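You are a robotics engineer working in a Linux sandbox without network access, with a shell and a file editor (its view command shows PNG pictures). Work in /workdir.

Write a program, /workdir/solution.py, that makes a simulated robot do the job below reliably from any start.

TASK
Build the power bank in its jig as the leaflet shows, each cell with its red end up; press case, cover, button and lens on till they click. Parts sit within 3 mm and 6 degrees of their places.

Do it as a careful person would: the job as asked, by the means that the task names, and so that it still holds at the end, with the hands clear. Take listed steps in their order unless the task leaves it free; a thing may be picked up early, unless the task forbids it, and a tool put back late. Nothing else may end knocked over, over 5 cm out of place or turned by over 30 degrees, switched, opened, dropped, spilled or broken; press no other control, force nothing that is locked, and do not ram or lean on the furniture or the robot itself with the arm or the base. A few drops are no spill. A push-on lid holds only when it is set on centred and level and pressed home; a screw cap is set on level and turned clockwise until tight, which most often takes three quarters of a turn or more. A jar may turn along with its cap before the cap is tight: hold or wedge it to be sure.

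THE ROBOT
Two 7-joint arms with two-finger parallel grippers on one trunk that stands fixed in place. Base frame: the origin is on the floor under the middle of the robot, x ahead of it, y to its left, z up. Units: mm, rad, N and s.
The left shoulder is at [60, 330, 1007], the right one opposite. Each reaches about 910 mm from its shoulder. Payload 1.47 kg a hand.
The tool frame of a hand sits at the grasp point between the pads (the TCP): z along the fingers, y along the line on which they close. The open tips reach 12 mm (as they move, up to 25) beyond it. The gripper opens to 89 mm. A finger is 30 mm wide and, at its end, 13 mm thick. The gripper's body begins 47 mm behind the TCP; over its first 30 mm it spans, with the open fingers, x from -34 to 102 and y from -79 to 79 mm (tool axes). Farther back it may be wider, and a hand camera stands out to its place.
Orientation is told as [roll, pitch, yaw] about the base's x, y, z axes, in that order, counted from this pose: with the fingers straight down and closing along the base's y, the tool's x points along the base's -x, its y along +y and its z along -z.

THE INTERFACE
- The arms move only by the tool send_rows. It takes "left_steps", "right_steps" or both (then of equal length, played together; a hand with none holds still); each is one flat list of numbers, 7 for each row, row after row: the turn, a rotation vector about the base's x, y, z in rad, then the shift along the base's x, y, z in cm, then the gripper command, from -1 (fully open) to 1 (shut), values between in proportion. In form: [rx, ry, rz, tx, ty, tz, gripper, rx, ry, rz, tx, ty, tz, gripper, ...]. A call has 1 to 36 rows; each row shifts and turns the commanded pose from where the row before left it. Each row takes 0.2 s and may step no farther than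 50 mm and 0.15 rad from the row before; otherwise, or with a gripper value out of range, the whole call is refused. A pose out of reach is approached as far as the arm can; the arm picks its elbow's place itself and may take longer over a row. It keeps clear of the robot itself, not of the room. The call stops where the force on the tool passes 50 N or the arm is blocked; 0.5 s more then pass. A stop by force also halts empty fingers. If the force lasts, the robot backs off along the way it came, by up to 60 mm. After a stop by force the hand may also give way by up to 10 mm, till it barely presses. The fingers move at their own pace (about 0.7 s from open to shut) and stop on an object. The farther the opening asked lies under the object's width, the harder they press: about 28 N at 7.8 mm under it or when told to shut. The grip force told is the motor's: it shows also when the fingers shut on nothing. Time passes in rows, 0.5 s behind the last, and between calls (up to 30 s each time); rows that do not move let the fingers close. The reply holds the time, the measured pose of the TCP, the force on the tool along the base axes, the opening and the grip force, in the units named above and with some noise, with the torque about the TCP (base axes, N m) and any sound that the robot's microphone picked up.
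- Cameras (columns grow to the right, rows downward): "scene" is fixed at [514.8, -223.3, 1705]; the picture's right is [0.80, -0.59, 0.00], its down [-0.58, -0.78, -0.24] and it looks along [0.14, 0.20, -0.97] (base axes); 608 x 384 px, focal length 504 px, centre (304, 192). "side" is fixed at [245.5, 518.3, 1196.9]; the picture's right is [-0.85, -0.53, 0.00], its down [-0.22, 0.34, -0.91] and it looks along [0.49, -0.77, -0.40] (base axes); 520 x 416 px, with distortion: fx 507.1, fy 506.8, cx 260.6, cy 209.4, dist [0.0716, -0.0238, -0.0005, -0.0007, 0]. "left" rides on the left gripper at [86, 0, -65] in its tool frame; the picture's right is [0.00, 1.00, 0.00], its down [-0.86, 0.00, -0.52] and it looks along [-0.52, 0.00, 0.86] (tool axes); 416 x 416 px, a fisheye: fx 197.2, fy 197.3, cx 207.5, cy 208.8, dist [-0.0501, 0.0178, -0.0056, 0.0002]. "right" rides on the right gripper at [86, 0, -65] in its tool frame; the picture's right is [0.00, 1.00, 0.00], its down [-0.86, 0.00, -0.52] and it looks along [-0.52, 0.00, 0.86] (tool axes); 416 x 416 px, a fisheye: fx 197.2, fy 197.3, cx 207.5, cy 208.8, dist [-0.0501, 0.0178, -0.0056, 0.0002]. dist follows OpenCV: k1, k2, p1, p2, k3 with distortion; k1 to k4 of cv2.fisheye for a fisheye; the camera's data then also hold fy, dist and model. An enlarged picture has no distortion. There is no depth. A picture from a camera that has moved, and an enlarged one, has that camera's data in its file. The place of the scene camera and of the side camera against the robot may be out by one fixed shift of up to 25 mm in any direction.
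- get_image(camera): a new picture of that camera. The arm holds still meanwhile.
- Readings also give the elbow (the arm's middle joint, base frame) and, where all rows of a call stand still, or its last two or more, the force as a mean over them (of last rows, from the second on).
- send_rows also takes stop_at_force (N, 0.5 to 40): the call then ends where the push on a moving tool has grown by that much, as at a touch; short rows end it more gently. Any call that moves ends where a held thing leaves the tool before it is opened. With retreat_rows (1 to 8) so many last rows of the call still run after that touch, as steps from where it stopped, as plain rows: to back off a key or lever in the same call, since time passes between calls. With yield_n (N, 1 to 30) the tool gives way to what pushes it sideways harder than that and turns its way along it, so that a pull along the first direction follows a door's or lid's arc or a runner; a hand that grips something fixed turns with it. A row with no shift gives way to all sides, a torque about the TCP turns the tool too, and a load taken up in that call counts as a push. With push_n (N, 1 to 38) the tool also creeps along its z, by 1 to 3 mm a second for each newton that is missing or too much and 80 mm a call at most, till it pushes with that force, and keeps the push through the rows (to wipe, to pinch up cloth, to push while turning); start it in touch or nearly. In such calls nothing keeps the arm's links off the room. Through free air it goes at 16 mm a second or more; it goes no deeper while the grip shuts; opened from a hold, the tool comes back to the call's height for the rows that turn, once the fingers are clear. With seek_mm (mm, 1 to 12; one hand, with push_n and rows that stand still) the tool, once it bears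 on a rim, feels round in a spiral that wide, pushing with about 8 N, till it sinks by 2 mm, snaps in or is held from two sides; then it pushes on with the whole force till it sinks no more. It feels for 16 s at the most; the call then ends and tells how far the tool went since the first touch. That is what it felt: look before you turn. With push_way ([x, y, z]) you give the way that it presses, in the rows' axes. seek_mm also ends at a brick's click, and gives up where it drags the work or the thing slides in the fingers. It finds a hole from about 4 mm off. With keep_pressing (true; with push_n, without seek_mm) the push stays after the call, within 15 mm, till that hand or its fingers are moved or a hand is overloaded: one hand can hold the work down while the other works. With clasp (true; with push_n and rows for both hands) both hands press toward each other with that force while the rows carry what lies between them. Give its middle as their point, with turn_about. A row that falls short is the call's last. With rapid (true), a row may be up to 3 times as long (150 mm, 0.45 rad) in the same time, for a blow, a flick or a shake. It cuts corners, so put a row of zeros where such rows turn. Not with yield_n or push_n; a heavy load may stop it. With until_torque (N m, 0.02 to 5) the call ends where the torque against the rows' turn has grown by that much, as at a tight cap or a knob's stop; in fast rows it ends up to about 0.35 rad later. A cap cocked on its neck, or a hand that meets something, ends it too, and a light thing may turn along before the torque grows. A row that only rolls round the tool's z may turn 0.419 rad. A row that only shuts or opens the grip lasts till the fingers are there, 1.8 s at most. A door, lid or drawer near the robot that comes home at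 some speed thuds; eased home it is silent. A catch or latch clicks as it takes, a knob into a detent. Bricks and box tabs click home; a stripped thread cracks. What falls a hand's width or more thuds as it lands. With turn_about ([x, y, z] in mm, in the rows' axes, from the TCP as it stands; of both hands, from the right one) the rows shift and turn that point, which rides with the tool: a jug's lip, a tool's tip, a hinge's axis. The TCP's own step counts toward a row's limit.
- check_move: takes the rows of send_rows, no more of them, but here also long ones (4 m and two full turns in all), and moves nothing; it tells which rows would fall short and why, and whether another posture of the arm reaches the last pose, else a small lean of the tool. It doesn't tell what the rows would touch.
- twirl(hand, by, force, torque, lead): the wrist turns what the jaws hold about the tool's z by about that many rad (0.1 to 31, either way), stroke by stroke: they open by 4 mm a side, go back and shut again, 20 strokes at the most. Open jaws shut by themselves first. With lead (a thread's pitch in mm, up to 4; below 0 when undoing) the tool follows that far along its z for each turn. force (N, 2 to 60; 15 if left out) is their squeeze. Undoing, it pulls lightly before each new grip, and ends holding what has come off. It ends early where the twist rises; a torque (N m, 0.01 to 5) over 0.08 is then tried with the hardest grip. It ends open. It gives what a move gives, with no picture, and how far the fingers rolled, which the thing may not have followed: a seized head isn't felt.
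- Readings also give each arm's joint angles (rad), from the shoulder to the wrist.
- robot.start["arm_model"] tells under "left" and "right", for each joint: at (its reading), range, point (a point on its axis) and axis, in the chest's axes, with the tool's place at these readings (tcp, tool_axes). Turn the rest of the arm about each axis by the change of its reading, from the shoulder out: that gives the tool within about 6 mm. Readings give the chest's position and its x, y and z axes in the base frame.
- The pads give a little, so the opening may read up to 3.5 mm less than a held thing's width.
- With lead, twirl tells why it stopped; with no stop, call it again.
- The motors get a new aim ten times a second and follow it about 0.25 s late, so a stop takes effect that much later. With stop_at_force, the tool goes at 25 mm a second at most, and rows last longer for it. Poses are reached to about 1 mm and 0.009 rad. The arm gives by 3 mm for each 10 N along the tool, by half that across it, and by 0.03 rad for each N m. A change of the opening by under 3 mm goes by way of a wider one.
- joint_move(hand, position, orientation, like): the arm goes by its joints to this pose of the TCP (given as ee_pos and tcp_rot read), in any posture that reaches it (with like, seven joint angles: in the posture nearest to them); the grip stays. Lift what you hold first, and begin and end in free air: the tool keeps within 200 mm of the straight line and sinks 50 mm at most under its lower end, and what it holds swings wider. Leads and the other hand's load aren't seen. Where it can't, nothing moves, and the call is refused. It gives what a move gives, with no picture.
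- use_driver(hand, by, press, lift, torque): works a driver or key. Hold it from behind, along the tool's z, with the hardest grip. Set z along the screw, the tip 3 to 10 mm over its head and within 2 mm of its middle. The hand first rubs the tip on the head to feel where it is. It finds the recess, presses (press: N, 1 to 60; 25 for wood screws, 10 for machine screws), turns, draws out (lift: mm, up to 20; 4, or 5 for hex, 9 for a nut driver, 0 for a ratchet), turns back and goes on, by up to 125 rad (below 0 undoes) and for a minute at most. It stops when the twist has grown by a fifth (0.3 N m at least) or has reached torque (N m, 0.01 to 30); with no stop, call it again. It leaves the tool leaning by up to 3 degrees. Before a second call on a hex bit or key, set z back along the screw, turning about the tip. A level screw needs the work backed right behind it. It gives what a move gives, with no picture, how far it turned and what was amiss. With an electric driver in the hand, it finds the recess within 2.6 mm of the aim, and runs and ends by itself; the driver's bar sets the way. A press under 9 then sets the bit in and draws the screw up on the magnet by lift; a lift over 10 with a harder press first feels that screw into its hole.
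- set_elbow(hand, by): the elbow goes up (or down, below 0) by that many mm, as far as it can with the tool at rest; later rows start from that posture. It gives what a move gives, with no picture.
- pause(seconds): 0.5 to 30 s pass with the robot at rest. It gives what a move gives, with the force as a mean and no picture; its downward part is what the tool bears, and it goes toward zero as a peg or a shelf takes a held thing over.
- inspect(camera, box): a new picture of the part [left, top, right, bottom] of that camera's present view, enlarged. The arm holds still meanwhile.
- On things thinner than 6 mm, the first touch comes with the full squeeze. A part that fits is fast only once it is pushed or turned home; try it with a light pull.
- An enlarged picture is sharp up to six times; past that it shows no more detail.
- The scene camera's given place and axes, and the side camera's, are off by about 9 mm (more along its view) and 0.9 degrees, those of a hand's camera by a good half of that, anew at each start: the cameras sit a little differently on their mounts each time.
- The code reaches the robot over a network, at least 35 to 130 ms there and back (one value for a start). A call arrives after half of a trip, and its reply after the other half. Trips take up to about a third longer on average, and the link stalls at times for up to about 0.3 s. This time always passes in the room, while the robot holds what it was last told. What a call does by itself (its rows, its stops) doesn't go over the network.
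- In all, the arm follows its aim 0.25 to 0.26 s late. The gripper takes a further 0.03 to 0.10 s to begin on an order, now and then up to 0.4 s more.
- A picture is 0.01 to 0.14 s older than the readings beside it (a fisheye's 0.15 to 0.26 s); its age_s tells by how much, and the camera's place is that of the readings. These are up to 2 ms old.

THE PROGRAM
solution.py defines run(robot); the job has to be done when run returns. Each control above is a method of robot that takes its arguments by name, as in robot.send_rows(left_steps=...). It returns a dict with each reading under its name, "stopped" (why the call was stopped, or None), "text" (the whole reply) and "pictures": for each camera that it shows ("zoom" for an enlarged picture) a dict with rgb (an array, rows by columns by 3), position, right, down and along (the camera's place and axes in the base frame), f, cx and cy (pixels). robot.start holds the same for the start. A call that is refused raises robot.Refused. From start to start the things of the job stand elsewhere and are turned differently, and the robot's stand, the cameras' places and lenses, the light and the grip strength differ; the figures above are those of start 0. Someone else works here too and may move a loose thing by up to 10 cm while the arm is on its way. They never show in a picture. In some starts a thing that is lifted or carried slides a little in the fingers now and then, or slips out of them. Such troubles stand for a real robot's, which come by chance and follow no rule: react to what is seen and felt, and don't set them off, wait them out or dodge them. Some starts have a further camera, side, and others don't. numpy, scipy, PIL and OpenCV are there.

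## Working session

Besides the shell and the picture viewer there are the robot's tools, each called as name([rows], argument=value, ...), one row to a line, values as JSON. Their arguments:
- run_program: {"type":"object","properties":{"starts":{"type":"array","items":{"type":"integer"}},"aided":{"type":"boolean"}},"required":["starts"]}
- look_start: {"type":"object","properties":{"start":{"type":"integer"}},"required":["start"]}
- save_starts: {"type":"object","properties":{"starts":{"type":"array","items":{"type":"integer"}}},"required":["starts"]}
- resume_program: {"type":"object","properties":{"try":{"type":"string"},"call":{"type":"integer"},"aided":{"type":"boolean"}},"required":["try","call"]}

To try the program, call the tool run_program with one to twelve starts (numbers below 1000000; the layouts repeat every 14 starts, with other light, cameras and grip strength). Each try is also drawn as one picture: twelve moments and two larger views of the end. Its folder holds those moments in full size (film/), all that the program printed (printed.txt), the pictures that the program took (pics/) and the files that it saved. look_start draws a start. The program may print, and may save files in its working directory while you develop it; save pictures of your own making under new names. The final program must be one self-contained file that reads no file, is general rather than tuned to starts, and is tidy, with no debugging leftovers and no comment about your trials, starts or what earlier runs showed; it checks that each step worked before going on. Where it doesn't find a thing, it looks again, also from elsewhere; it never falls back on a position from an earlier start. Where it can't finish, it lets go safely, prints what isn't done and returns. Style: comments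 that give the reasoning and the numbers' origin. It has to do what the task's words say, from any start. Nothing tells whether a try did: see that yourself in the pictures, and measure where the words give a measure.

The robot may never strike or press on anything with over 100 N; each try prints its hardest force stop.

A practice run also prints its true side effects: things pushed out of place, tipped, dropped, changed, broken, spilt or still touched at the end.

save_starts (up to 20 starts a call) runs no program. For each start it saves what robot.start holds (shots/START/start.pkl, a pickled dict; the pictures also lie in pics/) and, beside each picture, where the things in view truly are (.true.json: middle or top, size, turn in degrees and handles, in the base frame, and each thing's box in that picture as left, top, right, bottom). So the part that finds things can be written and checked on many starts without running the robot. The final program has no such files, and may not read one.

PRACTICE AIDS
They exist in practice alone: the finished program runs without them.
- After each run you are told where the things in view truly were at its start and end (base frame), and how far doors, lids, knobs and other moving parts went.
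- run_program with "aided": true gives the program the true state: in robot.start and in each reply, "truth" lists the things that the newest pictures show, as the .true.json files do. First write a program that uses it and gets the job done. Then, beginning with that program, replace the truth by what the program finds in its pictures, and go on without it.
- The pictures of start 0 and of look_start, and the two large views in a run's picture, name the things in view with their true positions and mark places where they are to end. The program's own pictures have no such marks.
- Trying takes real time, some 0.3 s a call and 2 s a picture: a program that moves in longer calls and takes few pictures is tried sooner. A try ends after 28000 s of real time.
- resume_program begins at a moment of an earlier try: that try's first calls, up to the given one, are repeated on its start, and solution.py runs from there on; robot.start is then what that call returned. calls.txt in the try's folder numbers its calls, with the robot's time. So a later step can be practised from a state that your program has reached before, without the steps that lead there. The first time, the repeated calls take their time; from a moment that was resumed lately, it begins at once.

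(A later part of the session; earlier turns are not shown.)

run_program(starts=[21,22,23,24,25,26,27,28,29,30,31,33])

```text
start 21: the program ran to its end; ended at 1354 s after 777 calls; force stops 0; side effects: none; picture: runs/030_start21/film.png
truly, at the start (base frame, mm): blue contact plate middle [559.0, 66.0, 744.0], turned -94.0 degrees; grey cell spacer middle [574.0, -299.0, 748.0], turned -104.0 degrees; round cell middle [713.0, -26.0, 773.0], turned -77.0 degrees; round cell middle [724.0, -75.0, 773.0], turned -77.0 degrees; round cell middle [735.0, -124.0, 773.0], turned -77.0 degrees; round cell middle [746.0, -173.0, 773.0], turned -77.0 degrees; round cell middle [666.0, -37.0, 773.0], turned -77.0 degrees; round cell middle [677.0, -86.0, 773.0], turned -77.0 degrees; round cell middle [688.0, -134.0, 773.0], turned -77.0 degrees; round cell middle [700.0, -183.0, 773.0], turned -77.0 degrees; black cell spacer middle [660.0, 67.0, 747.0], turned -90.0 degrees; red contact plate middle [657.0, -276.0, 745.0], turned -80.0 degrees; insulating plate middle [746.0, 71.0, 745.0], turned -87.0 degrees; power board middle [817.0, -54.0, 749.0], turned -103.0 degrees; orange case middle [762.0, -296.0, 774.0], turned -83.0 degrees; top cover middle [842.0, -218.0, 740.0], turned -84.0 degrees
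truly, at the end (base frame, mm): blue contact plate middle [592.0, -118.0, 750.0], turned -89.0 degrees; grey cell spacer middle [592.0, -118.0, 761.0], turned -90.0 degrees; round cell middle [581.0, -151.0, 783.0], turned -71.0 degrees; round cell middle [581.0, -129.0, 783.0], turned -79.0 degrees; round cell middle [581.0, -108.0, 783.0], turned -79.0 degrees; round cell middle [581.0, -86.0, 783.0], turned -78.0 degrees; round cell middle [602.0, -150.0, 783.0], turned -79.0 degrees; round cell middle [603.0, -129.0, 783.0], turned -72.0 degrees; round cell middle [603.0, -108.0, 783.0], turned -72.0 degrees; round cell middle [602.0, -86.0, 783.0], turned -79.0 degrees; black cell spacer middle [592.0, -118.0, 815.0], turned -90.0 degrees; red contact plate middle [592.0, -119.0, 817.0], turned -90.0 degrees; insulating plate middle [592.0, -119.0, 819.0], turned -89.0 degrees; power board middle [592.0, -119.0, 825.0], turned -89.0 degrees; orange case middle [592.0, -118.0, 794.0], turned -90.0 degrees; top cover middle [592.0, -118.0, 831.0], turned -90.0 degrees
the right arm INJECTED DROP of top cover at row 7, [ 761. -200.  868.]; trying again
the right arm INJECTED DROP of lens at row 1, [ 580. -212.  802.]; trying again
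the fingers did not get the lens; trying again
the fingers did not get the lens; trying again
the fingers did not get the lens; trying again
the fingers did not get the lens; trying again
the fingers did not get the lens; trying again
the fingers did not get the lens; trying again
the fingers did not get the lens; trying again
the fingers did not get the lens; trying again
the fingers did not get the lens; trying again
the fingers did not get the lens; trying again
the right arm fell short by 7 mm; trying again
the fingers did not get the lens; trying again
the fingers did not get the lens; trying again
Traceback (most recent call last):
  File "solution.py", line 1591, in run
    builder.steps()
    ~~~~~~~~~~~~~^^
  File "solution.py", line 1703, in _st
    _steps(self)
    ~~~~~~^^^^^^
  File "solution.py", line 1574, in steps
    self.install(Seat(shape, top, 3, cover[2, 3] - 1.6, [thing for thing in self.built if thing.kind is BUTTON]))
    ~~~~~~~~~~~~^^^^^^^^^^^^^^^^^^^^^^^^^^^^^^^^^^^^^^^^^^^^^^^^^^^^^^^^^^^^^^^^^^^^^^^^^^^^^^^^^^^^^^^^^^^^^^^^^
  File "solution.py", line 1461, in install
    raise Failure(f'the {seat.shape.name} could not be put in')
<run_path>.Failure: the lens could not be put in
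Stopped: the lens could not be put in. Not done: lens.

start 22: the program ran to its end; ended at 1017 s after 574 calls; force stops 0; side effects: none; picture: runs/030_start22/film.png
truly, at the start (base frame, mm): blue contact plate middle [565.0, 61.0, 745.0], turned -92.0 degrees; grey cell spacer middle [586.0, -291.0, 748.0], turned -82.0 degrees; round cell middle [700.0, -59.0, 773.0], turned -81.0 degrees; round cell middle [708.0, -109.0, 773.0], turned -81.0 degrees; round cell middle [716.0, -158.0, 773.0], turned -81.0 degrees; round cell middle [723.0, -208.0, 773.0], turned -81.0 degrees; round cell middle [652.0, -67.0, 773.0], turned -81.0 degrees; round cell middle [660.0, -116.0, 773.0], turned -81.0 degrees; round cell middle [668.0, -166.0, 773.0], turned -81.0 degrees; round cell middle [676.0, -215.0, 773.0], turned -81.0 degrees; black cell spacer middle [650.0, 33.0, 747.0], turned -95.0 degrees; red contact plate middle [675.0, -301.0, 744.0], turned -90.0 degrees; insulating plate middle [774.0, 57.0, 742.0], turned -101.0 degrees; power board middle [786.0, -59.0, 742.0], turned -90.0 degrees; orange case middle [755.0, -303.0, 774.0], turned -90.0 degrees; top cover middle [800.0, -168.0, 740.0], turned -90.0 degrees
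truly, at the end (base frame, mm): blue contact plate middle [592.0, -118.0, 750.0], turned -90.0 degrees; grey cell spacer middle [593.0, -118.0, 761.0], turned -90.0 degrees; round cell middle [582.0, -150.0, 783.0], turned -80.0 degrees; round cell middle [582.0, -129.0, 783.0], turned -80.0 degrees; round cell middle [582.0, -107.0, 783.0], turned -86.0 degrees; round cell middle [582.0, -86.0, 783.0], turned -80.0 degrees; round cell middle [604.0, -150.0, 783.0], turned -80.0 degrees; round cell middle [604.0, -129.0, 783.0], turned -80.0 degrees; round cell middle [604.0, -107.0, 783.0], turned -78.0 degrees; round cell middle [604.0, -86.0, 783.0], turned -77.0 degrees; black cell spacer middle [593.0, -118.0, 815.0], turned -90.0 degrees; red contact plate middle [593.0, -118.0, 817.0], turned -89.0 degrees; insulating plate middle [593.0, -118.0, 819.0], turned -90.0 degrees; power board middle [593.0, -118.0, 825.0], turned -90.0 degrees; orange case middle [592.0, -118.0, 794.0], turned -90.0 degrees; top cover middle [592.0, -118.0, 831.0], turned -90.0 degrees
the right arm INJECTED DROP of grey cell spacer at row 9, [ 592. -145.  858.]; trying again
the left arm INJECTED DROP of black cell spacer at row 2, [649.  33. 828.]; trying again
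The power bank is built.

start 23: the program ran to its end; ended at 1456 s after 657 calls; force stops 0; side effects: none; picture: runs/030_start23/film.png
truly, at the start (base frame, mm): blue contact plate middle [578.0, 59.0, 745.0], turned -108.0 degrees; grey cell spacer middle [592.0, -304.0, 748.0], turned -88.0 degrees; round cell middle [737.0, -44.0, 773.0], turned -94.0 degrees; round cell middle [733.0, -94.0, 773.0], turned -94.0 degrees; round cell middle [730.0, -143.0, 773.0], turned -94.0 degrees; round cell middle [726.0, -193.0, 773.0], turned -94.0 degrees; round cell middle [689.0, -40.0, 773.0], turned -94.0 degrees; round cell middle [686.0, -90.0, 773.0], turned -94.0 degrees; round cell middle [682.0, -140.0, 773.0], turned -94.0 degrees; round cell middle [678.0, -190.0, 773.0], turned -94.0 degrees; black cell spacer middle [668.0, 54.0, 747.0], turned -88.0 degrees; red contact plate middle [675.0, -301.0, 744.0], turned -91.0 degrees; insulating plate middle [744.0, 72.0, 745.0], turned -89.0 degrees; power board middle [808.0, -60.0, 749.0], turned -74.0 degrees; orange case middle [747.0, -296.0, 774.0], turned -82.0 degrees; top cover middle [841.0, -198.0, 740.0], turned -95.0 degrees
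truly, at the end (base frame, mm): blue contact plate middle [592.0, -119.0, 750.0], turned -90.0 degrees; grey cell spacer middle [592.0, -119.0, 761.0], turned -90.0 degrees; round cell middle [581.0, -151.0, 783.0], turned -92.0 degrees; round cell middle [581.0, -129.0, 783.0], turned -98.0 degrees; round cell middle [581.0, -108.0, 783.0], turned -93.0 degrees; round cell middle [602.0, -151.0, 783.0], turned -94.0 degrees; round cell middle [581.0, -86.0, 783.0], turned -94.0 degrees; round cell middle [603.0, -130.0, 783.0], turned -92.0 degrees; round cell middle [603.0, -108.0, 783.0], turned -94.0 degrees; round cell middle [603.0, -87.0, 783.0], turned -98.0 degrees; black cell spacer middle [592.0, -119.0, 815.0], turned -90.0 degrees; red contact plate middle [592.0, -118.0, 817.0], turned -89.0 degrees; insulating plate middle [592.0, -118.0, 819.0], turned -89.0 degrees; power board middle [592.0, -118.0, 825.0], turned -89.0 degrees; orange case middle [678.0, -171.0, 781.0], turned -66.0 degrees; top cover middle [841.0, -198.0, 740.0], turned -95.0 degrees
the grey cell spacer is not where it was seen; trying again
the grey cell spacer would not go into its place; trying again
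the right arm INJECTED DROP of red contact plate at row 7, [ 633. -197.  858.]; trying again
the right arm INJECTED DROP of power board at row 3, [785. -42. 867.]; trying again
the right arm INJECTED DROP of orange case at row 11, [ 612. -142.  919.]; trying again
Traceback (most recent call last):
  File "solution.py", line 1591, in run
    builder.steps()
    ~~~~~~~~~~~~~^^
  File "solution.py", line 1703, in _st
    _steps(self)
    ~~~~~~^^^^^^
  File "solution.py", line 1570, in steps
    case = self.install(Seat(CASE, pins @ shift(z=14.8), 59.5))  # the black spacer is its tightest fit
  File "solution.py", line 1450, in install
    views = self.locate(thing) if thing.shape is not CELL or thing.astray or missed else []
            ~~~~~~~~~~~^^^^^^^
  File "solution.py", line 1096, in locate
    raise Failure(f'the {thing.kind.name} was not found')
<run_path>.Failure: the orange case was not found
Stopped: the orange case was not found. Not done: orange case, top cover, button, lens.

start 24: the program ran to its end; ended at 970 s after 556 calls; force stops 0; side effects: none; picture: runs/030_start24/film.png
truly, at the start (base frame, mm): blue contact plate middle [564.0, 64.0, 745.0], turned -104.0 degrees; grey cell spacer middle [579.0, -292.0, 748.0], turned -81.0 degrees; round cell middle [713.0, -49.0, 773.0], turned -82.0 degrees; round cell middle [720.0, -99.0, 773.0], turned -82.0 degrees; round cell middle [727.0, -148.0, 773.0], turned -82.0 degrees; round cell middle [734.0, -198.0, 773.0], turned -82.0 degrees; round cell middle [666.0, -56.0, 773.0], turned -82.0 degrees; round cell middle [673.0, -106.0, 773.0], turned -82.0 degrees; round cell middle [680.0, -155.0, 773.0], turned -82.0 degrees; round cell middle [687.0, -205.0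, 773.0], turned -82.0 degrees; black cell spacer middle [656.0, 61.0, 747.0], turned -81.0 degrees; red contact plate middle [658.0, -299.0, 745.0], turned -89.0 degrees; insulating plate middle [748.0, 63.0, 745.0], turned -95.0 degrees; power board middle [819.0, 40.0, 742.0], turned -80.0 degrees; orange case middle [761.0, -293.0, 774.0], turned -90.0 degrees; top cover middle [830.0, -136.0, 740.0], turned -99.0 degrees
truly, at the end (base frame, mm): blue contact plate middle [592.0, -118.0, 750.0], turned -90.0 degrees; grey cell spacer middle [592.0, -118.0, 761.0], turned -91.0 degrees; round cell middle [581.0, -150.0, 783.0], turned -88.0 degrees; round cell middle [581.0, -128.0, 783.0], turned -81.0 degrees; round cell middle [582.0, -107.0, 783.0], turned -78.0 degrees; round cell middle [582.0, -86.0, 783.0], turned -78.0 degrees; round cell middle [603.0, -150.0, 783.0], turned -81.0 degrees; round cell middle [603.0, -129.0, 783.0], turned -88.0 degrees; round cell middle [603.0, -107.0, 783.0], turned -89.0 degrees; round cell middle [604.0, -86.0, 783.0], turned -78.0 degrees; black cell spacer middle [592.0, -118.0, 815.0], turned -91.0 degrees; red contact plate middle [592.0, -119.0, 817.0], turned -91.0 degrees; insulating plate middle [592.0, -119.0, 819.0], turned -91.0 degrees; power board middle [592.0, -119.0, 825.0], turned -91.0 degrees; orange case middle [592.0, -118.0, 794.0], turned -91.0 degrees; top cover middle [592.0, -118.0, 831.0], turned -91.0 degrees
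the left arm INJECTED DROP of blue contact plate at row 2, [564.  62. 827.]; trying again
The power bank is built.

start 25: the program ran to its end; ended at 1163 s after 641 calls; force stops 0; side effects: none; picture: runs/030_start25/film.png
truly, at the start (base frame, mm): blue contact plate middle [564.0, 63.0, 745.0], turned -76.0 degrees; grey cell spacer middle [565.0, -305.0, 748.0], turned -89.0 degrees; round cell middle [701.0, -32.0, 773.0], turned -78.0 degrees; round cell middle [711.0, -81.0, 773.0], turned -78.0 degrees; round cell middle [722.0, -130.0, 773.0], turned -78.0 degrees; round cell middle [733.0, -179.0, 773.0], turned -78.0 degrees; round cell middle [654.0, -42.0, 773.0], turned -78.0 degrees; round cell middle [665.0, -91.0, 773.0], turned -78.0 degrees; round cell middle [675.0, -140.0, 773.0], turned -78.0 degrees; round cell middle [686.0, -189.0, 773.0], turned -78.0 degrees; black cell spacer middle [679.0, 54.0, 747.0], turned -94.0 degrees; red contact plate middle [681.0, -280.0, 743.0], turned -85.0 degrees; insulating plate middle [764.0, 68.0, 744.0], turned -85.0 degrees; power board middle [798.0, -53.0, 747.0], turned -88.0 degrees; orange case middle [755.0, -303.0, 774.0], turned -90.0 degrees; top cover middle [838.0, -243.0, 740.0], turned -85.0 degrees
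truly, at the end (base frame, mm): blue contact plate middle [592.0, -119.0, 750.0], turned -89.0 degrees; grey cell spacer middle [593.0, -118.0, 761.0], turned -90.0 degrees; round cell middle [582.0, -151.0, 783.0], turned -78.0 degrees; round cell middle [581.0, -129.0, 783.0], turned -79.0 degrees; round cell middle [582.0, -107.0, 783.0], turned -79.0 degrees; round cell middle [582.0, -85.0, 783.0], turned -79.0 degrees; round cell middle [604.0, -150.0, 783.0], turned -75.0 degrees; round cell middle [604.0, -129.0, 783.0], turned -79.0 degrees; round cell middle [604.0, -108.0, 783.0], turned -79.0 degrees; round cell middle [603.0, -86.0, 783.0], turned -79.0 degrees; black cell spacer middle [593.0, -118.0, 815.0], turned -90.0 degrees; red contact plate middle [592.0, -118.0, 817.0], turned -90.0 degrees; insulating plate middle [592.0, -118.0, 819.0], turned -90.0 degrees; power board middle [593.0, -118.0, 825.0], turned -90.0 degrees; orange case middle [592.0, -118.0, 794.0], turned -90.0 degrees; top cover middle [592.0, -118.0, 831.0], turned -90.0 degrees
the right arm INJECTED DROP of orange case at row 1, [ 755. -303.  850.]; trying again
the right arm INJECTED DROP of button at row 6, [583. -81. 877.]; trying again
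Traceback (most recent call last):
  File "solution.py", line 1591, in run
    builder.steps()
    ~~~~~~~~~~~~~^^
  File "solution.py", line 1703, in _st
    _steps(self)
    ~~~~~~^^^^^^
  File "solution.py", line 1574, in steps
    self.install(Seat(shape, top, 3, cover[2, 3] - 1.6, [thing for thing in self.built if thing.kind is BUTTON]))
    ~~~~~~~~~~~~^^^^^^^^^^^^^^^^^^^^^^^^^^^^^^^^^^^^^^^^^^^^^^^^^^^^^^^^^^^^^^^^^^^^^^^^^^^^^^^^^^^^^^^^^^^^^^^^^
  File "solution.py", line 1450, in install
    views = self.locate(thing) if thing.shape is not CELL or thing.astray or missed else []
            ~~~~~~~~~~~^^^^^^^
  File "solution.py", line 1096, in locate
    raise Failure(f'the {thing.kind.name} was not found')
<run_path>.Failure: the button was not found
Stopped: the button was not found. Not done: button, lens.

start 26: the program ran to its end; ended at 1322 s after 684 calls; force stops 0; side effects: none; picture: runs/030_start26/film.png
truly, at the start (base frame, mm): blue contact plate middle [573.0, 58.0, 745.0], turned -82.0 degrees; grey cell spacer middle [569.0, -294.0, 748.0], turned -109.0 degrees; round cell middle [711.0, -41.0, 773.0], turned -93.0 degrees; round cell middle [709.0, -91.0, 773.0], turned -93.0 degrees; round cell middle [707.0, -141.0, 773.0], turned -93.0 degrees; round cell middle [705.0, -191.0, 773.0], turned -93.0 degrees; round cell middle [663.0, -39.0, 773.0], turned -93.0 degrees; round cell middle [661.0, -89.0, 773.0], turned -93.0 degrees; round cell middle [659.0, -139.0, 773.0], turned -93.0 degrees; round cell middle [657.0, -189.0, 773.0], turned -93.0 degrees; black cell spacer middle [653.0, 54.0, 747.0], turned -80.0 degrees; red contact plate middle [649.0, -296.0, 745.0], turned -100.0 degrees;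 insulating plate middle [728.0, 69.0, 744.0], turned -83.0 degrees; power board middle [775.0, -59.0, 742.0], turned -75.0 degrees; orange case middle [764.0, -295.0, 774.0], turned -87.0 degrees; top cover middle [846.0, -195.0, 740.0], turned -94.0 degrees
truly, at the end (base frame, mm): blue contact plate middle [592.0, -118.0, 750.0], turned -90.0 degrees; grey cell spacer middle [592.0, -118.0, 761.0], turned -90.0 degrees; round cell middle [581.0, -150.0, 783.0], turned -94.0 degrees; round cell middle [581.0, -129.0, 783.0], turned -89.0 degrees; round cell middle [581.0, -107.0, 783.0], turned -89.0 degrees; round cell middle [603.0, -150.0, 783.0], turned -94.0 degrees; round cell middle [581.0, -86.0, 783.0], turned -94.0 degrees; round cell middle [603.0, -129.0, 783.0], turned -89.0 degrees; round cell middle [602.0, -107.0, 783.0], turned -93.0 degrees; round cell middle [602.0, -86.0, 783.0], turned -89.0 degrees; black cell spacer middle [592.0, -118.0, 815.0], turned -90.0 degrees; red contact plate middle [591.0, -119.0, 817.0], turned -90.0 degrees; insulating plate middle [591.0, -119.0, 819.0], turned -90.0 degrees; power board middle [591.0, -118.0, 825.0], turned -90.0 degrees; orange case middle [592.0, -118.0, 794.0], turned -90.0 degrees; top cover middle [592.0, -118.0, 831.0], turned -90.0 degrees
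the grey cell spacer is not where it was seen; trying again
the grey cell spacer would not go into its place; trying again
the right arm INJECTED DROP of red contact plate at row 10, [ 597. -118.  856.]; trying again
the left arm INJECTED DROP of insulating plate at row 10, [613. -95. 856.]; trying again
something was in the way of the hand; trying again
the right arm INJECTED DROP of power board at row 10, [579. -97. 872.]; trying again
the right arm INJECTED DROP of orange case at row 1, [ 764. -295.  850.]; trying again
The power bank is built.

start 27: the program ran to its end; ended at 1114 s after 627 calls; force stops 0; side effects: none; picture: runs/030_start27/film.png
truly, at the start (base frame, mm): blue contact plate middle [582.0, 68.0, 745.0], turned -90.0 degrees; grey cell spacer middle [572.0, -306.0, 748.0], turned -88.0 degrees; round cell middle [746.0, -59.0, 773.0], turned -98.0 degrees; round cell middle [739.0, -109.0, 773.0], turned -98.0 degrees; round cell middle [732.0, -158.0, 773.0], turned -98.0 degrees; round cell middle [724.0, -208.0, 773.0], turned -98.0 degrees; round cell middle [698.0, -52.0, 773.0], turned -98.0 degrees; round cell middle [691.0, -102.0, 773.0], turned -98.0 degrees; round cell middle [684.0, -151.0, 773.0], turned -98.0 degrees; round cell middle [677.0, -201.0, 773.0], turned -98.0 degrees; black cell spacer middle [680.0, 41.0, 747.0], turned -88.0 degrees; red contact plate middle [653.0, -300.0, 745.0], turned -94.0 degrees; insulating plate middle [745.0, 67.0, 745.0], turned -90.0 degrees; power board middle [817.0, -29.0, 749.0], turned -87.0 degrees; orange case middle [747.0, -298.0, 774.0], turned -87.0 degrees; top cover middle [819.0, -181.0, 740.0], turned -83.0 degrees
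truly, at the end (base frame, mm): blue contact plate middle [592.0, -117.0, 750.0], turned -90.0 degrees; grey cell spacer middle [593.0, -118.0, 761.0], turned -90.0 degrees; round cell middle [582.0, -150.0, 783.0], turned -101.0 degrees; round cell middle [582.0, -128.0, 783.0], turned -101.0 degrees; round cell middle [582.0, -86.0, 783.0], turned -106.0 degrees; round cell middle [603.0, -150.0, 783.0], turned -101.0 degrees; round cell middle [581.0, -107.0, 783.0], turned -99.0 degrees; round cell middle [603.0, -129.0, 783.0], turned -93.0 degrees; round cell middle [603.0, -107.0, 783.0], turned -93.0 degrees; round cell middle [603.0, -86.0, 783.0], turned -109.0 degrees; black cell spacer middle [593.0, -118.0, 815.0], turned -90.0 degrees; red contact plate middle [592.0, -118.0, 817.0], turned -90.0 degrees; insulating plate middle [593.0, -118.0, 819.0], turned -90.0 degrees; power board middle [592.0, -118.0, 825.0], turned -90.0 degrees; orange case middle [592.0, -118.0, 794.0], turned -90.0 degrees; top cover middle [592.0, -118.0, 831.0], turned -91.0 degrees
the right arm INJECTED DROP of cell at row 4, [ 648. -155.  903.]; trying again
the right arm INJECTED DROP of cell at row 5, [ 656. -121.  907.]; trying again
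the left arm INJECTED DROP of black cell spacer at row 1, [680.  41. 803.]; trying again
The power bank is built.

start 28: the program ran to its end; ended at 1067 s after 585 calls; force stops 0; side effects: none; picture: runs/030_start28/film.png
truly, at the start (base frame, mm): blue contact plate middle [573.0, 61.0, 745.0], turned -84.0 degrees; grey cell spacer middle [593.0, -289.0, 748.0], turned -92.0 degrees; round cell middle [707.0, -57.0, 773.0], turned -87.0 degrees; round cell middle [710.0, -107.0, 773.0], turned -87.0 degrees; round cell middle [713.0, -157.0, 773.0], turned -87.0 degrees; round cell middle [715.0, -207.0, 773.0], turned -87.0 degrees; round cell middle [659.0, -60.0, 773.0], turned -87.0 degrees; round cell middle [662.0, -110.0, 773.0], turned -87.0 degrees; round cell middle [665.0, -160.0, 773.0], turned -87.0 degrees; round cell middle [667.0, -210.0, 773.0], turned -87.0 degrees; black cell spacer middle [672.0, 61.0, 747.0], turned -107.0 degrees; red contact plate middle [663.0, -306.0, 745.0], turned -85.0 degrees; insulating plate middle [743.0, 60.0, 745.0], turned -90.0 degrees; power board middle [825.0, 24.0, 742.0], turned -112.0 degrees; orange case middle [739.0, -300.0, 774.0], turned -94.0 degrees; top cover middle [777.0, -152.0, 740.0], turned -95.0 degrees
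truly, at the end (base frame, mm): blue contact plate middle [592.0, -118.0, 750.0], turned -89.0 degrees; grey cell spacer middle [593.0, -118.0, 761.0], turned -90.0 degrees; round cell middle [582.0, -150.0, 783.0], turned -90.0 degrees; round cell middle [582.0, -129.0, 783.0], turned -90.0 degrees; round cell middle [582.0, -107.0, 783.0], turned -87.0 degrees; round cell middle [582.0, -85.0, 783.0], turned -86.0 degrees; round cell middle [603.0, -150.0, 783.0], turned -90.0 degrees; round cell middle [603.0, -129.0, 783.0], turned -86.0 degrees; round cell middle [603.0, -107.0, 783.0], turned -90.0 degrees; round cell middle [603.0, -86.0, 783.0], turned -87.0 degrees; black cell spacer middle [593.0, -118.0, 815.0], turned -90.0 degrees; red contact plate middle [593.0, -117.0, 817.0], turned -90.0 degrees; insulating plate middle [592.0, -118.0, 819.0], turned -90.0 degrees; power board middle [593.0, -118.0, 825.0], turned -90.0 degrees; orange case middle [592.0, -118.0, 794.0], turned -90.0 degrees; top cover middle [592.0, -118.0, 831.0], turned -90.0 degrees
the black cell spacer is not where it was seen; trying again
the right arm INJECTED DROP of red contact plate at row 10, [ 596. -119.  857.]; trying again
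the left arm INJECTED DROP of insulating plate at row 3, [748.  60. 856.]; trying again
the left arm INJECTED DROP of power board at row 4, [798.  35. 869.]; trying again
The power bank is built.

start 29: the program ran to its end; ended at 1635 s after 795 calls; force stops 0; side effects: pb pad on the floor; picture: runs/030_start29/film.png
truly, at the start (base frame, mm): blue contact plate middle [559.0, 64.0, 744.0], turned -87.0 degrees; grey cell spacer middle [583.0, -298.0, 748.0], turned -91.0 degrees; round cell middle [700.0, -51.0, 773.0], turned -91.0 degrees; round cell middle [699.0, -101.0, 773.0], turned -91.0 degrees; round cell middle [698.0, -151.0, 773.0], turned -91.0 degrees; round cell middle [697.0, -201.0, 773.0], turned -91.0 degrees; round cell middle [652.0, -50.0, 773.0], turned -91.0 degrees; round cell middle [651.0, -100.0, 773.0], turned -91.0 degrees; round cell middle [650.0, -150.0, 773.0], turned -91.0 degrees; round cell middle [649.0, -200.0, 773.0], turned -91.0 degrees; black cell spacer middle [671.0, 62.0, 747.0], turned -80.0 degrees; red contact plate middle [664.0, -297.0, 745.0], turned -98.0 degrees; insulating plate middle [754.0, 66.0, 745.0], turned -92.0 degrees; power board middle [774.0, -39.0, 742.0], turned -82.0 degrees; orange case middle [750.0, -298.0, 774.0], turned -91.0 degrees; top cover middle [820.0, -183.0, 740.0], turned -81.0 degrees
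truly, at the end (base frame, mm): blue contact plate middle [592.0, -119.0, 750.0], turned -90.0 degrees; grey cell spacer middle [592.0, -118.0, 761.0], turned -90.0 degrees; round cell middle [582.0, -150.0, 783.0], turned -94.0 degrees; round cell middle [582.0, -129.0, 783.0], turned -110.0 degrees; round cell middle [582.0, -107.0, 783.0], turned -86.0 degrees; round cell middle [603.0, -150.0, 783.0], turned -86.0 degrees; round cell middle [582.0, -86.0, 783.0], turned -85.0 degrees; round cell middle [603.0, -129.0, 783.0], turned -79.0 degrees; round cell middle [603.0, -107.0, 783.0], turned -84.0 degrees; round cell middle [603.0, -86.0, 783.0], turned 103.0 degrees; black cell spacer middle [593.0, -118.0, 815.0], turned -90.0 degrees; red contact plate middle [593.0, -118.0, 817.0], turned -90.0 degrees; insulating plate middle [426.0, -258.0, 1.0], turned 69.0 degrees; power board middle [774.0, -39.0, 742.0], turned -82.0 degrees; orange case middle [750.0, -298.0, 774.0], turned -91.0 degrees; top cover middle [820.0, -183.0, 740.0], turned -81.0 degrees
the right arm INJECTED DROP of cell at row 3, [ 640. -178.  903.]; trying again
solution.py:1454: UserWarning: Gimbal lock detected. Setting third angle to zero since it is not possible to uniquely determine all angles.
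  there = seat.holds(thing) or self.bring(thing, seat, views, not missed or gap(seen_at, thing.pose) > 2)
the right arm INJECTED DROP of cell at row 3, [ 626. -114.  906.]; trying again
a finger landed before it got round the cell; trying again
something was in the way of the hand; trying again
a finger landed before it got round the cell; trying again
the right arm INJECTED DROP of cell at row 1, [ 699. -101.  867.]; trying again
the left arm INJECTED DROP of black cell spacer at row 9, [603. -92. 857.]; trying again
the insulating plate would not go into its place; trying again
Traceback (most recent call last):
  File "solution.py", line 1591, in run
    builder.steps()
    ~~~~~~~~~~~~~^^
  File "solution.py", line 1703, in _st
    _steps(self)
    ~~~~~~^^^^^^
  File "solution.py", line 1569, in steps
    self.install(Seat(shape, pins @ shift(z=height), 10.8 - height, pins[2, 3]))
    ~~~~~~~~~~~~^^^^^^^^^^^^^^^^^^^^^^^^^^^^^^^^^^^^^^^^^^^^^^^^^^^^^^^^^^^^^^^^
  File "solution.py", line 1454, in install
    there = seat.holds(thing) or self.bring(thing, seat, views, not missed or gap(seen_at, thing.pose) > 2)
                                 ~~~~~~~~~~^^^^^^^^^^^^^^^^^^^^^^^^^^^^^^^^^^^^^^^^^^^^^^^^^^^^^^^^^^^^^^^^
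  File "solution.py", line 1487, in bring
    raise Failure(f'no hand gets at the {thing.kind.name}')
<run_path>.Failure: no hand gets at the insulating plate
Stopped: no hand gets at the insulating plate. Not done: insulating plate, power board, orange case, top cover, button, lens.

start 30: the program ran to its end; ended at 1335 s after 631 calls; force stops 0; side effects: none; picture: runs/030_start30/film.png
truly, at the start (base frame, mm): blue contact plate middle [560.0, 58.0, 744.0], turned -86.0 degrees; grey cell spacer middle [566.0, -296.0, 748.0], turned -85.0 degrees; round cell middle [714.0, -55.0, 773.0], turned -92.0 degrees; round cell middle [712.0, -105.0, 773.0], turned -92.0 degrees; round cell middle [710.0, -155.0, 773.0], turned -92.0 degrees; round cell middle [708.0, -205.0, 773.0], turned -92.0 degrees; round cell middle [666.0, -53.0, 773.0], turned -92.0 degrees; round cell middle [664.0, -103.0, 773.0], turned -92.0 degrees; round cell middle [662.0, -153.0, 773.0], turned -92.0 degrees; round cell middle [660.0, -203.0, 773.0], turned -92.0 degrees; black cell spacer middle [667.0, 65.0, 747.0], turned -77.0 degrees; red contact plate middle [688.0, -306.0, 742.0], turned -94.0 degrees; insulating plate middle [745.0, 67.0, 745.0], turned -90.0 degrees; power board middle [809.0, -34.0, 749.0], turned -80.0 degrees; orange case middle [816.0, -298.0, 774.0], turned -83.0 degrees; top cover middle [782.0, -159.0, 740.0], turned -81.0 degrees
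truly, at the end (base frame, mm): blue contact plate middle [592.0, -118.0, 750.0], turned -91.0 degrees; grey cell spacer middle [593.0, -118.0, 761.0], turned -90.0 degrees; round cell middle [582.0, -151.0, 783.0], turned -94.0 degrees; round cell middle [582.0, -129.0, 783.0], turned -86.0 degrees; round cell middle [582.0, -107.0, 783.0], turned -95.0 degrees; round cell middle [604.0, -151.0, 783.0], turned -95.0 degrees; round cell middle [582.0, -86.0, 783.0], turned -96.0 degrees; round cell middle [604.0, -129.0, 783.0], turned -90.0 degrees; round cell middle [604.0, -108.0, 783.0], turned -90.0 degrees; round cell middle [604.0, -86.0, 783.0], turned -95.0 degrees; black cell spacer middle [593.0, -118.0, 815.0], turned -90.0 degrees; red contact plate middle [593.0, -119.0, 817.0], turned -89.0 degrees; insulating plate middle [593.0, -119.0, 819.0], turned -90.0 degrees; power board middle [593.0, -119.0, 825.0], turned -90.0 degrees; orange case middle [592.0, -118.0, 794.0], turned -90.0 degrees; top cover middle [684.0, -116.0, 758.0], turned -54.0 degrees
the black cell spacer is not where it was seen; trying again
the right arm INJECTED DROP of red contact plate at row 5, [ 671. -260.  855.]; trying again
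the right arm INJECTED DROP of power board at row 3, [786. -15. 866.]; trying again
the right arm INJECTED DROP of orange case at row 1, [ 808. -252.  858.]; trying again
the right arm INJECTED DROP of top cover at row 9, [ 640. -141.  872.]; trying again
Traceback (most recent call last):
  File "solution.py", line 1591, in run
    builder.steps()
    ~~~~~~~~~~~~~^^
  File "solution.py", line 1703, in _st
    _steps(self)
    ~~~~~~^^^^^^
  File "solution.py", line 1571, in steps
    cover = self.upright(self.install(Seat(COVER, self.upright(case, 96.6), 4)), 96.6)
                         ~~~~~~~~~~~~^^^^^^^^^^^^^^^^^^^^^^^^^^^^^^^^^^^^^^^^^^
  File "solution.py", line 1450, in install
    views = self.locate(thing) if thing.shape is not CELL or thing.astray or missed else []
            ~~~~~~~~~~~^^^^^^^
  File "solution.py", line 1096, in locate
    raise Failure(f'the {thing.kind.name} was not found')
<run_path>.Failure: the top cover was not found
Stopped: the top cover was not found. Not done: top cover, button, lens.

start 31: the program ran to its end; ended at 1016 s after 553 calls; force stops 0; side effects: none; picture: runs/030_start31/film.png
truly, at the start (base frame, mm): blue contact plate middle [564.0, 64.0, 745.0], turned -84.0 degrees; grey cell spacer middle [575.0, -303.0, 748.0], turned -90.0 degrees; round cell middle [708.0, -30.0, 773.0], turned -82.0 degrees; round cell middle [715.0, -79.0, 773.0], turned -82.0 degrees; round cell middle [722.0, -129.0, 773.0], turned -82.0 degrees; round cell middle [730.0, -178.0, 773.0], turned -82.0 degrees; round cell middle [660.0, -37.0, 773.0], turned -82.0 degrees; round cell middle [668.0, -86.0, 773.0], turned -82.0 degrees; round cell middle [675.0, -136.0, 773.0], turned -82.0 degrees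; round cell middle [682.0, -185.0, 773.0], turned -82.0 degrees; black cell spacer middle [640.0, 68.0, 747.0], turned -97.0 degrees; red contact plate middle [660.0, -303.0, 745.0], turned -90.0 degrees; insulating plate middle [756.0, 68.0, 745.0], turned -97.0 degrees; power board middle [834.0, -58.0, 749.0], turned -98.0 degrees; orange case middle [729.0, -296.0, 774.0], turned -97.0 degrees; top cover middle [825.0, -224.0, 740.0], turned -109.0 degrees
truly, at the end (base frame, mm): blue contact plate middle [593.0, -118.0, 750.0], turned -90.0 degrees; grey cell spacer middle [593.0, -119.0, 761.0], turned -90.0 degrees; round cell middle [582.0, -151.0, 783.0], turned -86.0 degrees; round cell middle [582.0, -129.0, 783.0], turned -81.0 degrees; round cell middle [582.0, -108.0, 783.0], turned -87.0 degrees; round cell middle [582.0, -87.0, 783.0], turned -77.0 degrees; round cell middle [603.0, -151.0, 783.0], turned -78.0 degrees; round cell middle [604.0, -129.0, 783.0], turned -81.0 degrees; round cell middle [604.0, -108.0, 783.0], turned -77.0 degrees; round cell middle [604.0, -86.0, 783.0], turned -87.0 degrees; black cell spacer middle [593.0, -119.0, 815.0], turned -90.0 degrees; red contact plate middle [592.0, -119.0, 817.0], turned -90.0 degrees; insulating plate middle [592.0, -119.0, 819.0], turned -90.0 degrees; power board middle [592.0, -119.0, 825.0], turned -90.0 degrees; orange case middle [592.0, -118.0, 794.0], turned -90.0 degrees; top cover middle [592.0, -118.0, 831.0], turned -90.0 degrees
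the right arm stopped in row 7 (right hand): the held thing left the tool; the commanded pose is now the measured one; trying again
the right arm INJECTED DROP of top cover at row 9, [ 687. -175.  871.]; trying again
The power bank is built.

start 33: the program ran to its end; ended at 884 s after 528 calls; force stops 0; side effects: none; picture: runs/030_start33/film.png
truly, at the start (base frame, mm): blue contact plate middle [557.0, 57.0, 744.0], turned -85.0 degrees; grey cell spacer middle [566.0, -299.0, 748.0], turned -94.0 degrees; round cell middle [726.0, -49.0, 773.0], turned -86.0 degrees; round cell middle [729.0, -99.0, 773.0], turned -86.0 degrees; round cell middle [732.0, -149.0, 773.0], turned -86.0 degrees; round cell middle [735.0, -199.0, 773.0], turned -86.0 degrees; round cell middle [678.0, -52.0, 773.0], turned -86.0 degrees; round cell middle [681.0, -102.0, 773.0], turned -86.0 degrees; round cell middle [684.0, -152.0, 773.0], turned -86.0 degrees; round cell middle [687.0, -202.0, 773.0], turned -86.0 degrees; black cell spacer middle [645.0, 56.0, 747.0], turned -99.0 degrees; red contact plate middle [649.0, -301.0, 745.0], turned -102.0 degrees; insulating plate middle [733.0, 66.0, 745.0], turned -77.0 degrees; power board middle [844.0, -25.0, 747.0], turned -81.0 degrees; orange case middle [765.0, -301.0, 774.0], turned -93.0 degrees; top cover middle [804.0, -148.0, 740.0], turned -74.0 degrees
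truly, at the end (base frame, mm): blue contact plate middle [592.0, -118.0, 750.0], turned -90.0 degrees; grey cell spacer middle [593.0, -118.0, 761.0], turned -90.0 degrees; round cell middle [582.0, -150.0, 783.0], turned -89.0 degrees; round cell middle [582.0, -129.0, 783.0], turned -86.0 degrees; round cell middle [582.0, -107.0, 783.0], turned -84.0 degrees; round cell middle [582.0, -85.0, 783.0], turned -89.0 degrees; round cell middle [603.0, -150.0, 783.0], turned -84.0 degrees; round cell middle [603.0, -129.0, 783.0], turned -86.0 degrees; round cell middle [603.0, -107.0, 783.0], turned -86.0 degrees; round cell middle [604.0, -86.0, 783.0], turned -84.0 degrees; black cell spacer middle [593.0, -118.0, 815.0], turned -90.0 degrees; red contact plate middle [593.0, -119.0, 817.0], turned -90.0 degrees; insulating plate middle [592.0, -118.0, 819.0], turned -90.0 degrees; power board middle [593.0, -118.0, 825.0], turned -90.0 degrees; orange case middle [592.0, -118.0, 794.0], turned -90.0 degrees; top cover middle [592.0, -118.0, 831.0], turned -90.0 degrees
the right arm INJECTED DROP of button at row 8, [ 582. -130.  876.]; trying again
The power bank is built.
```

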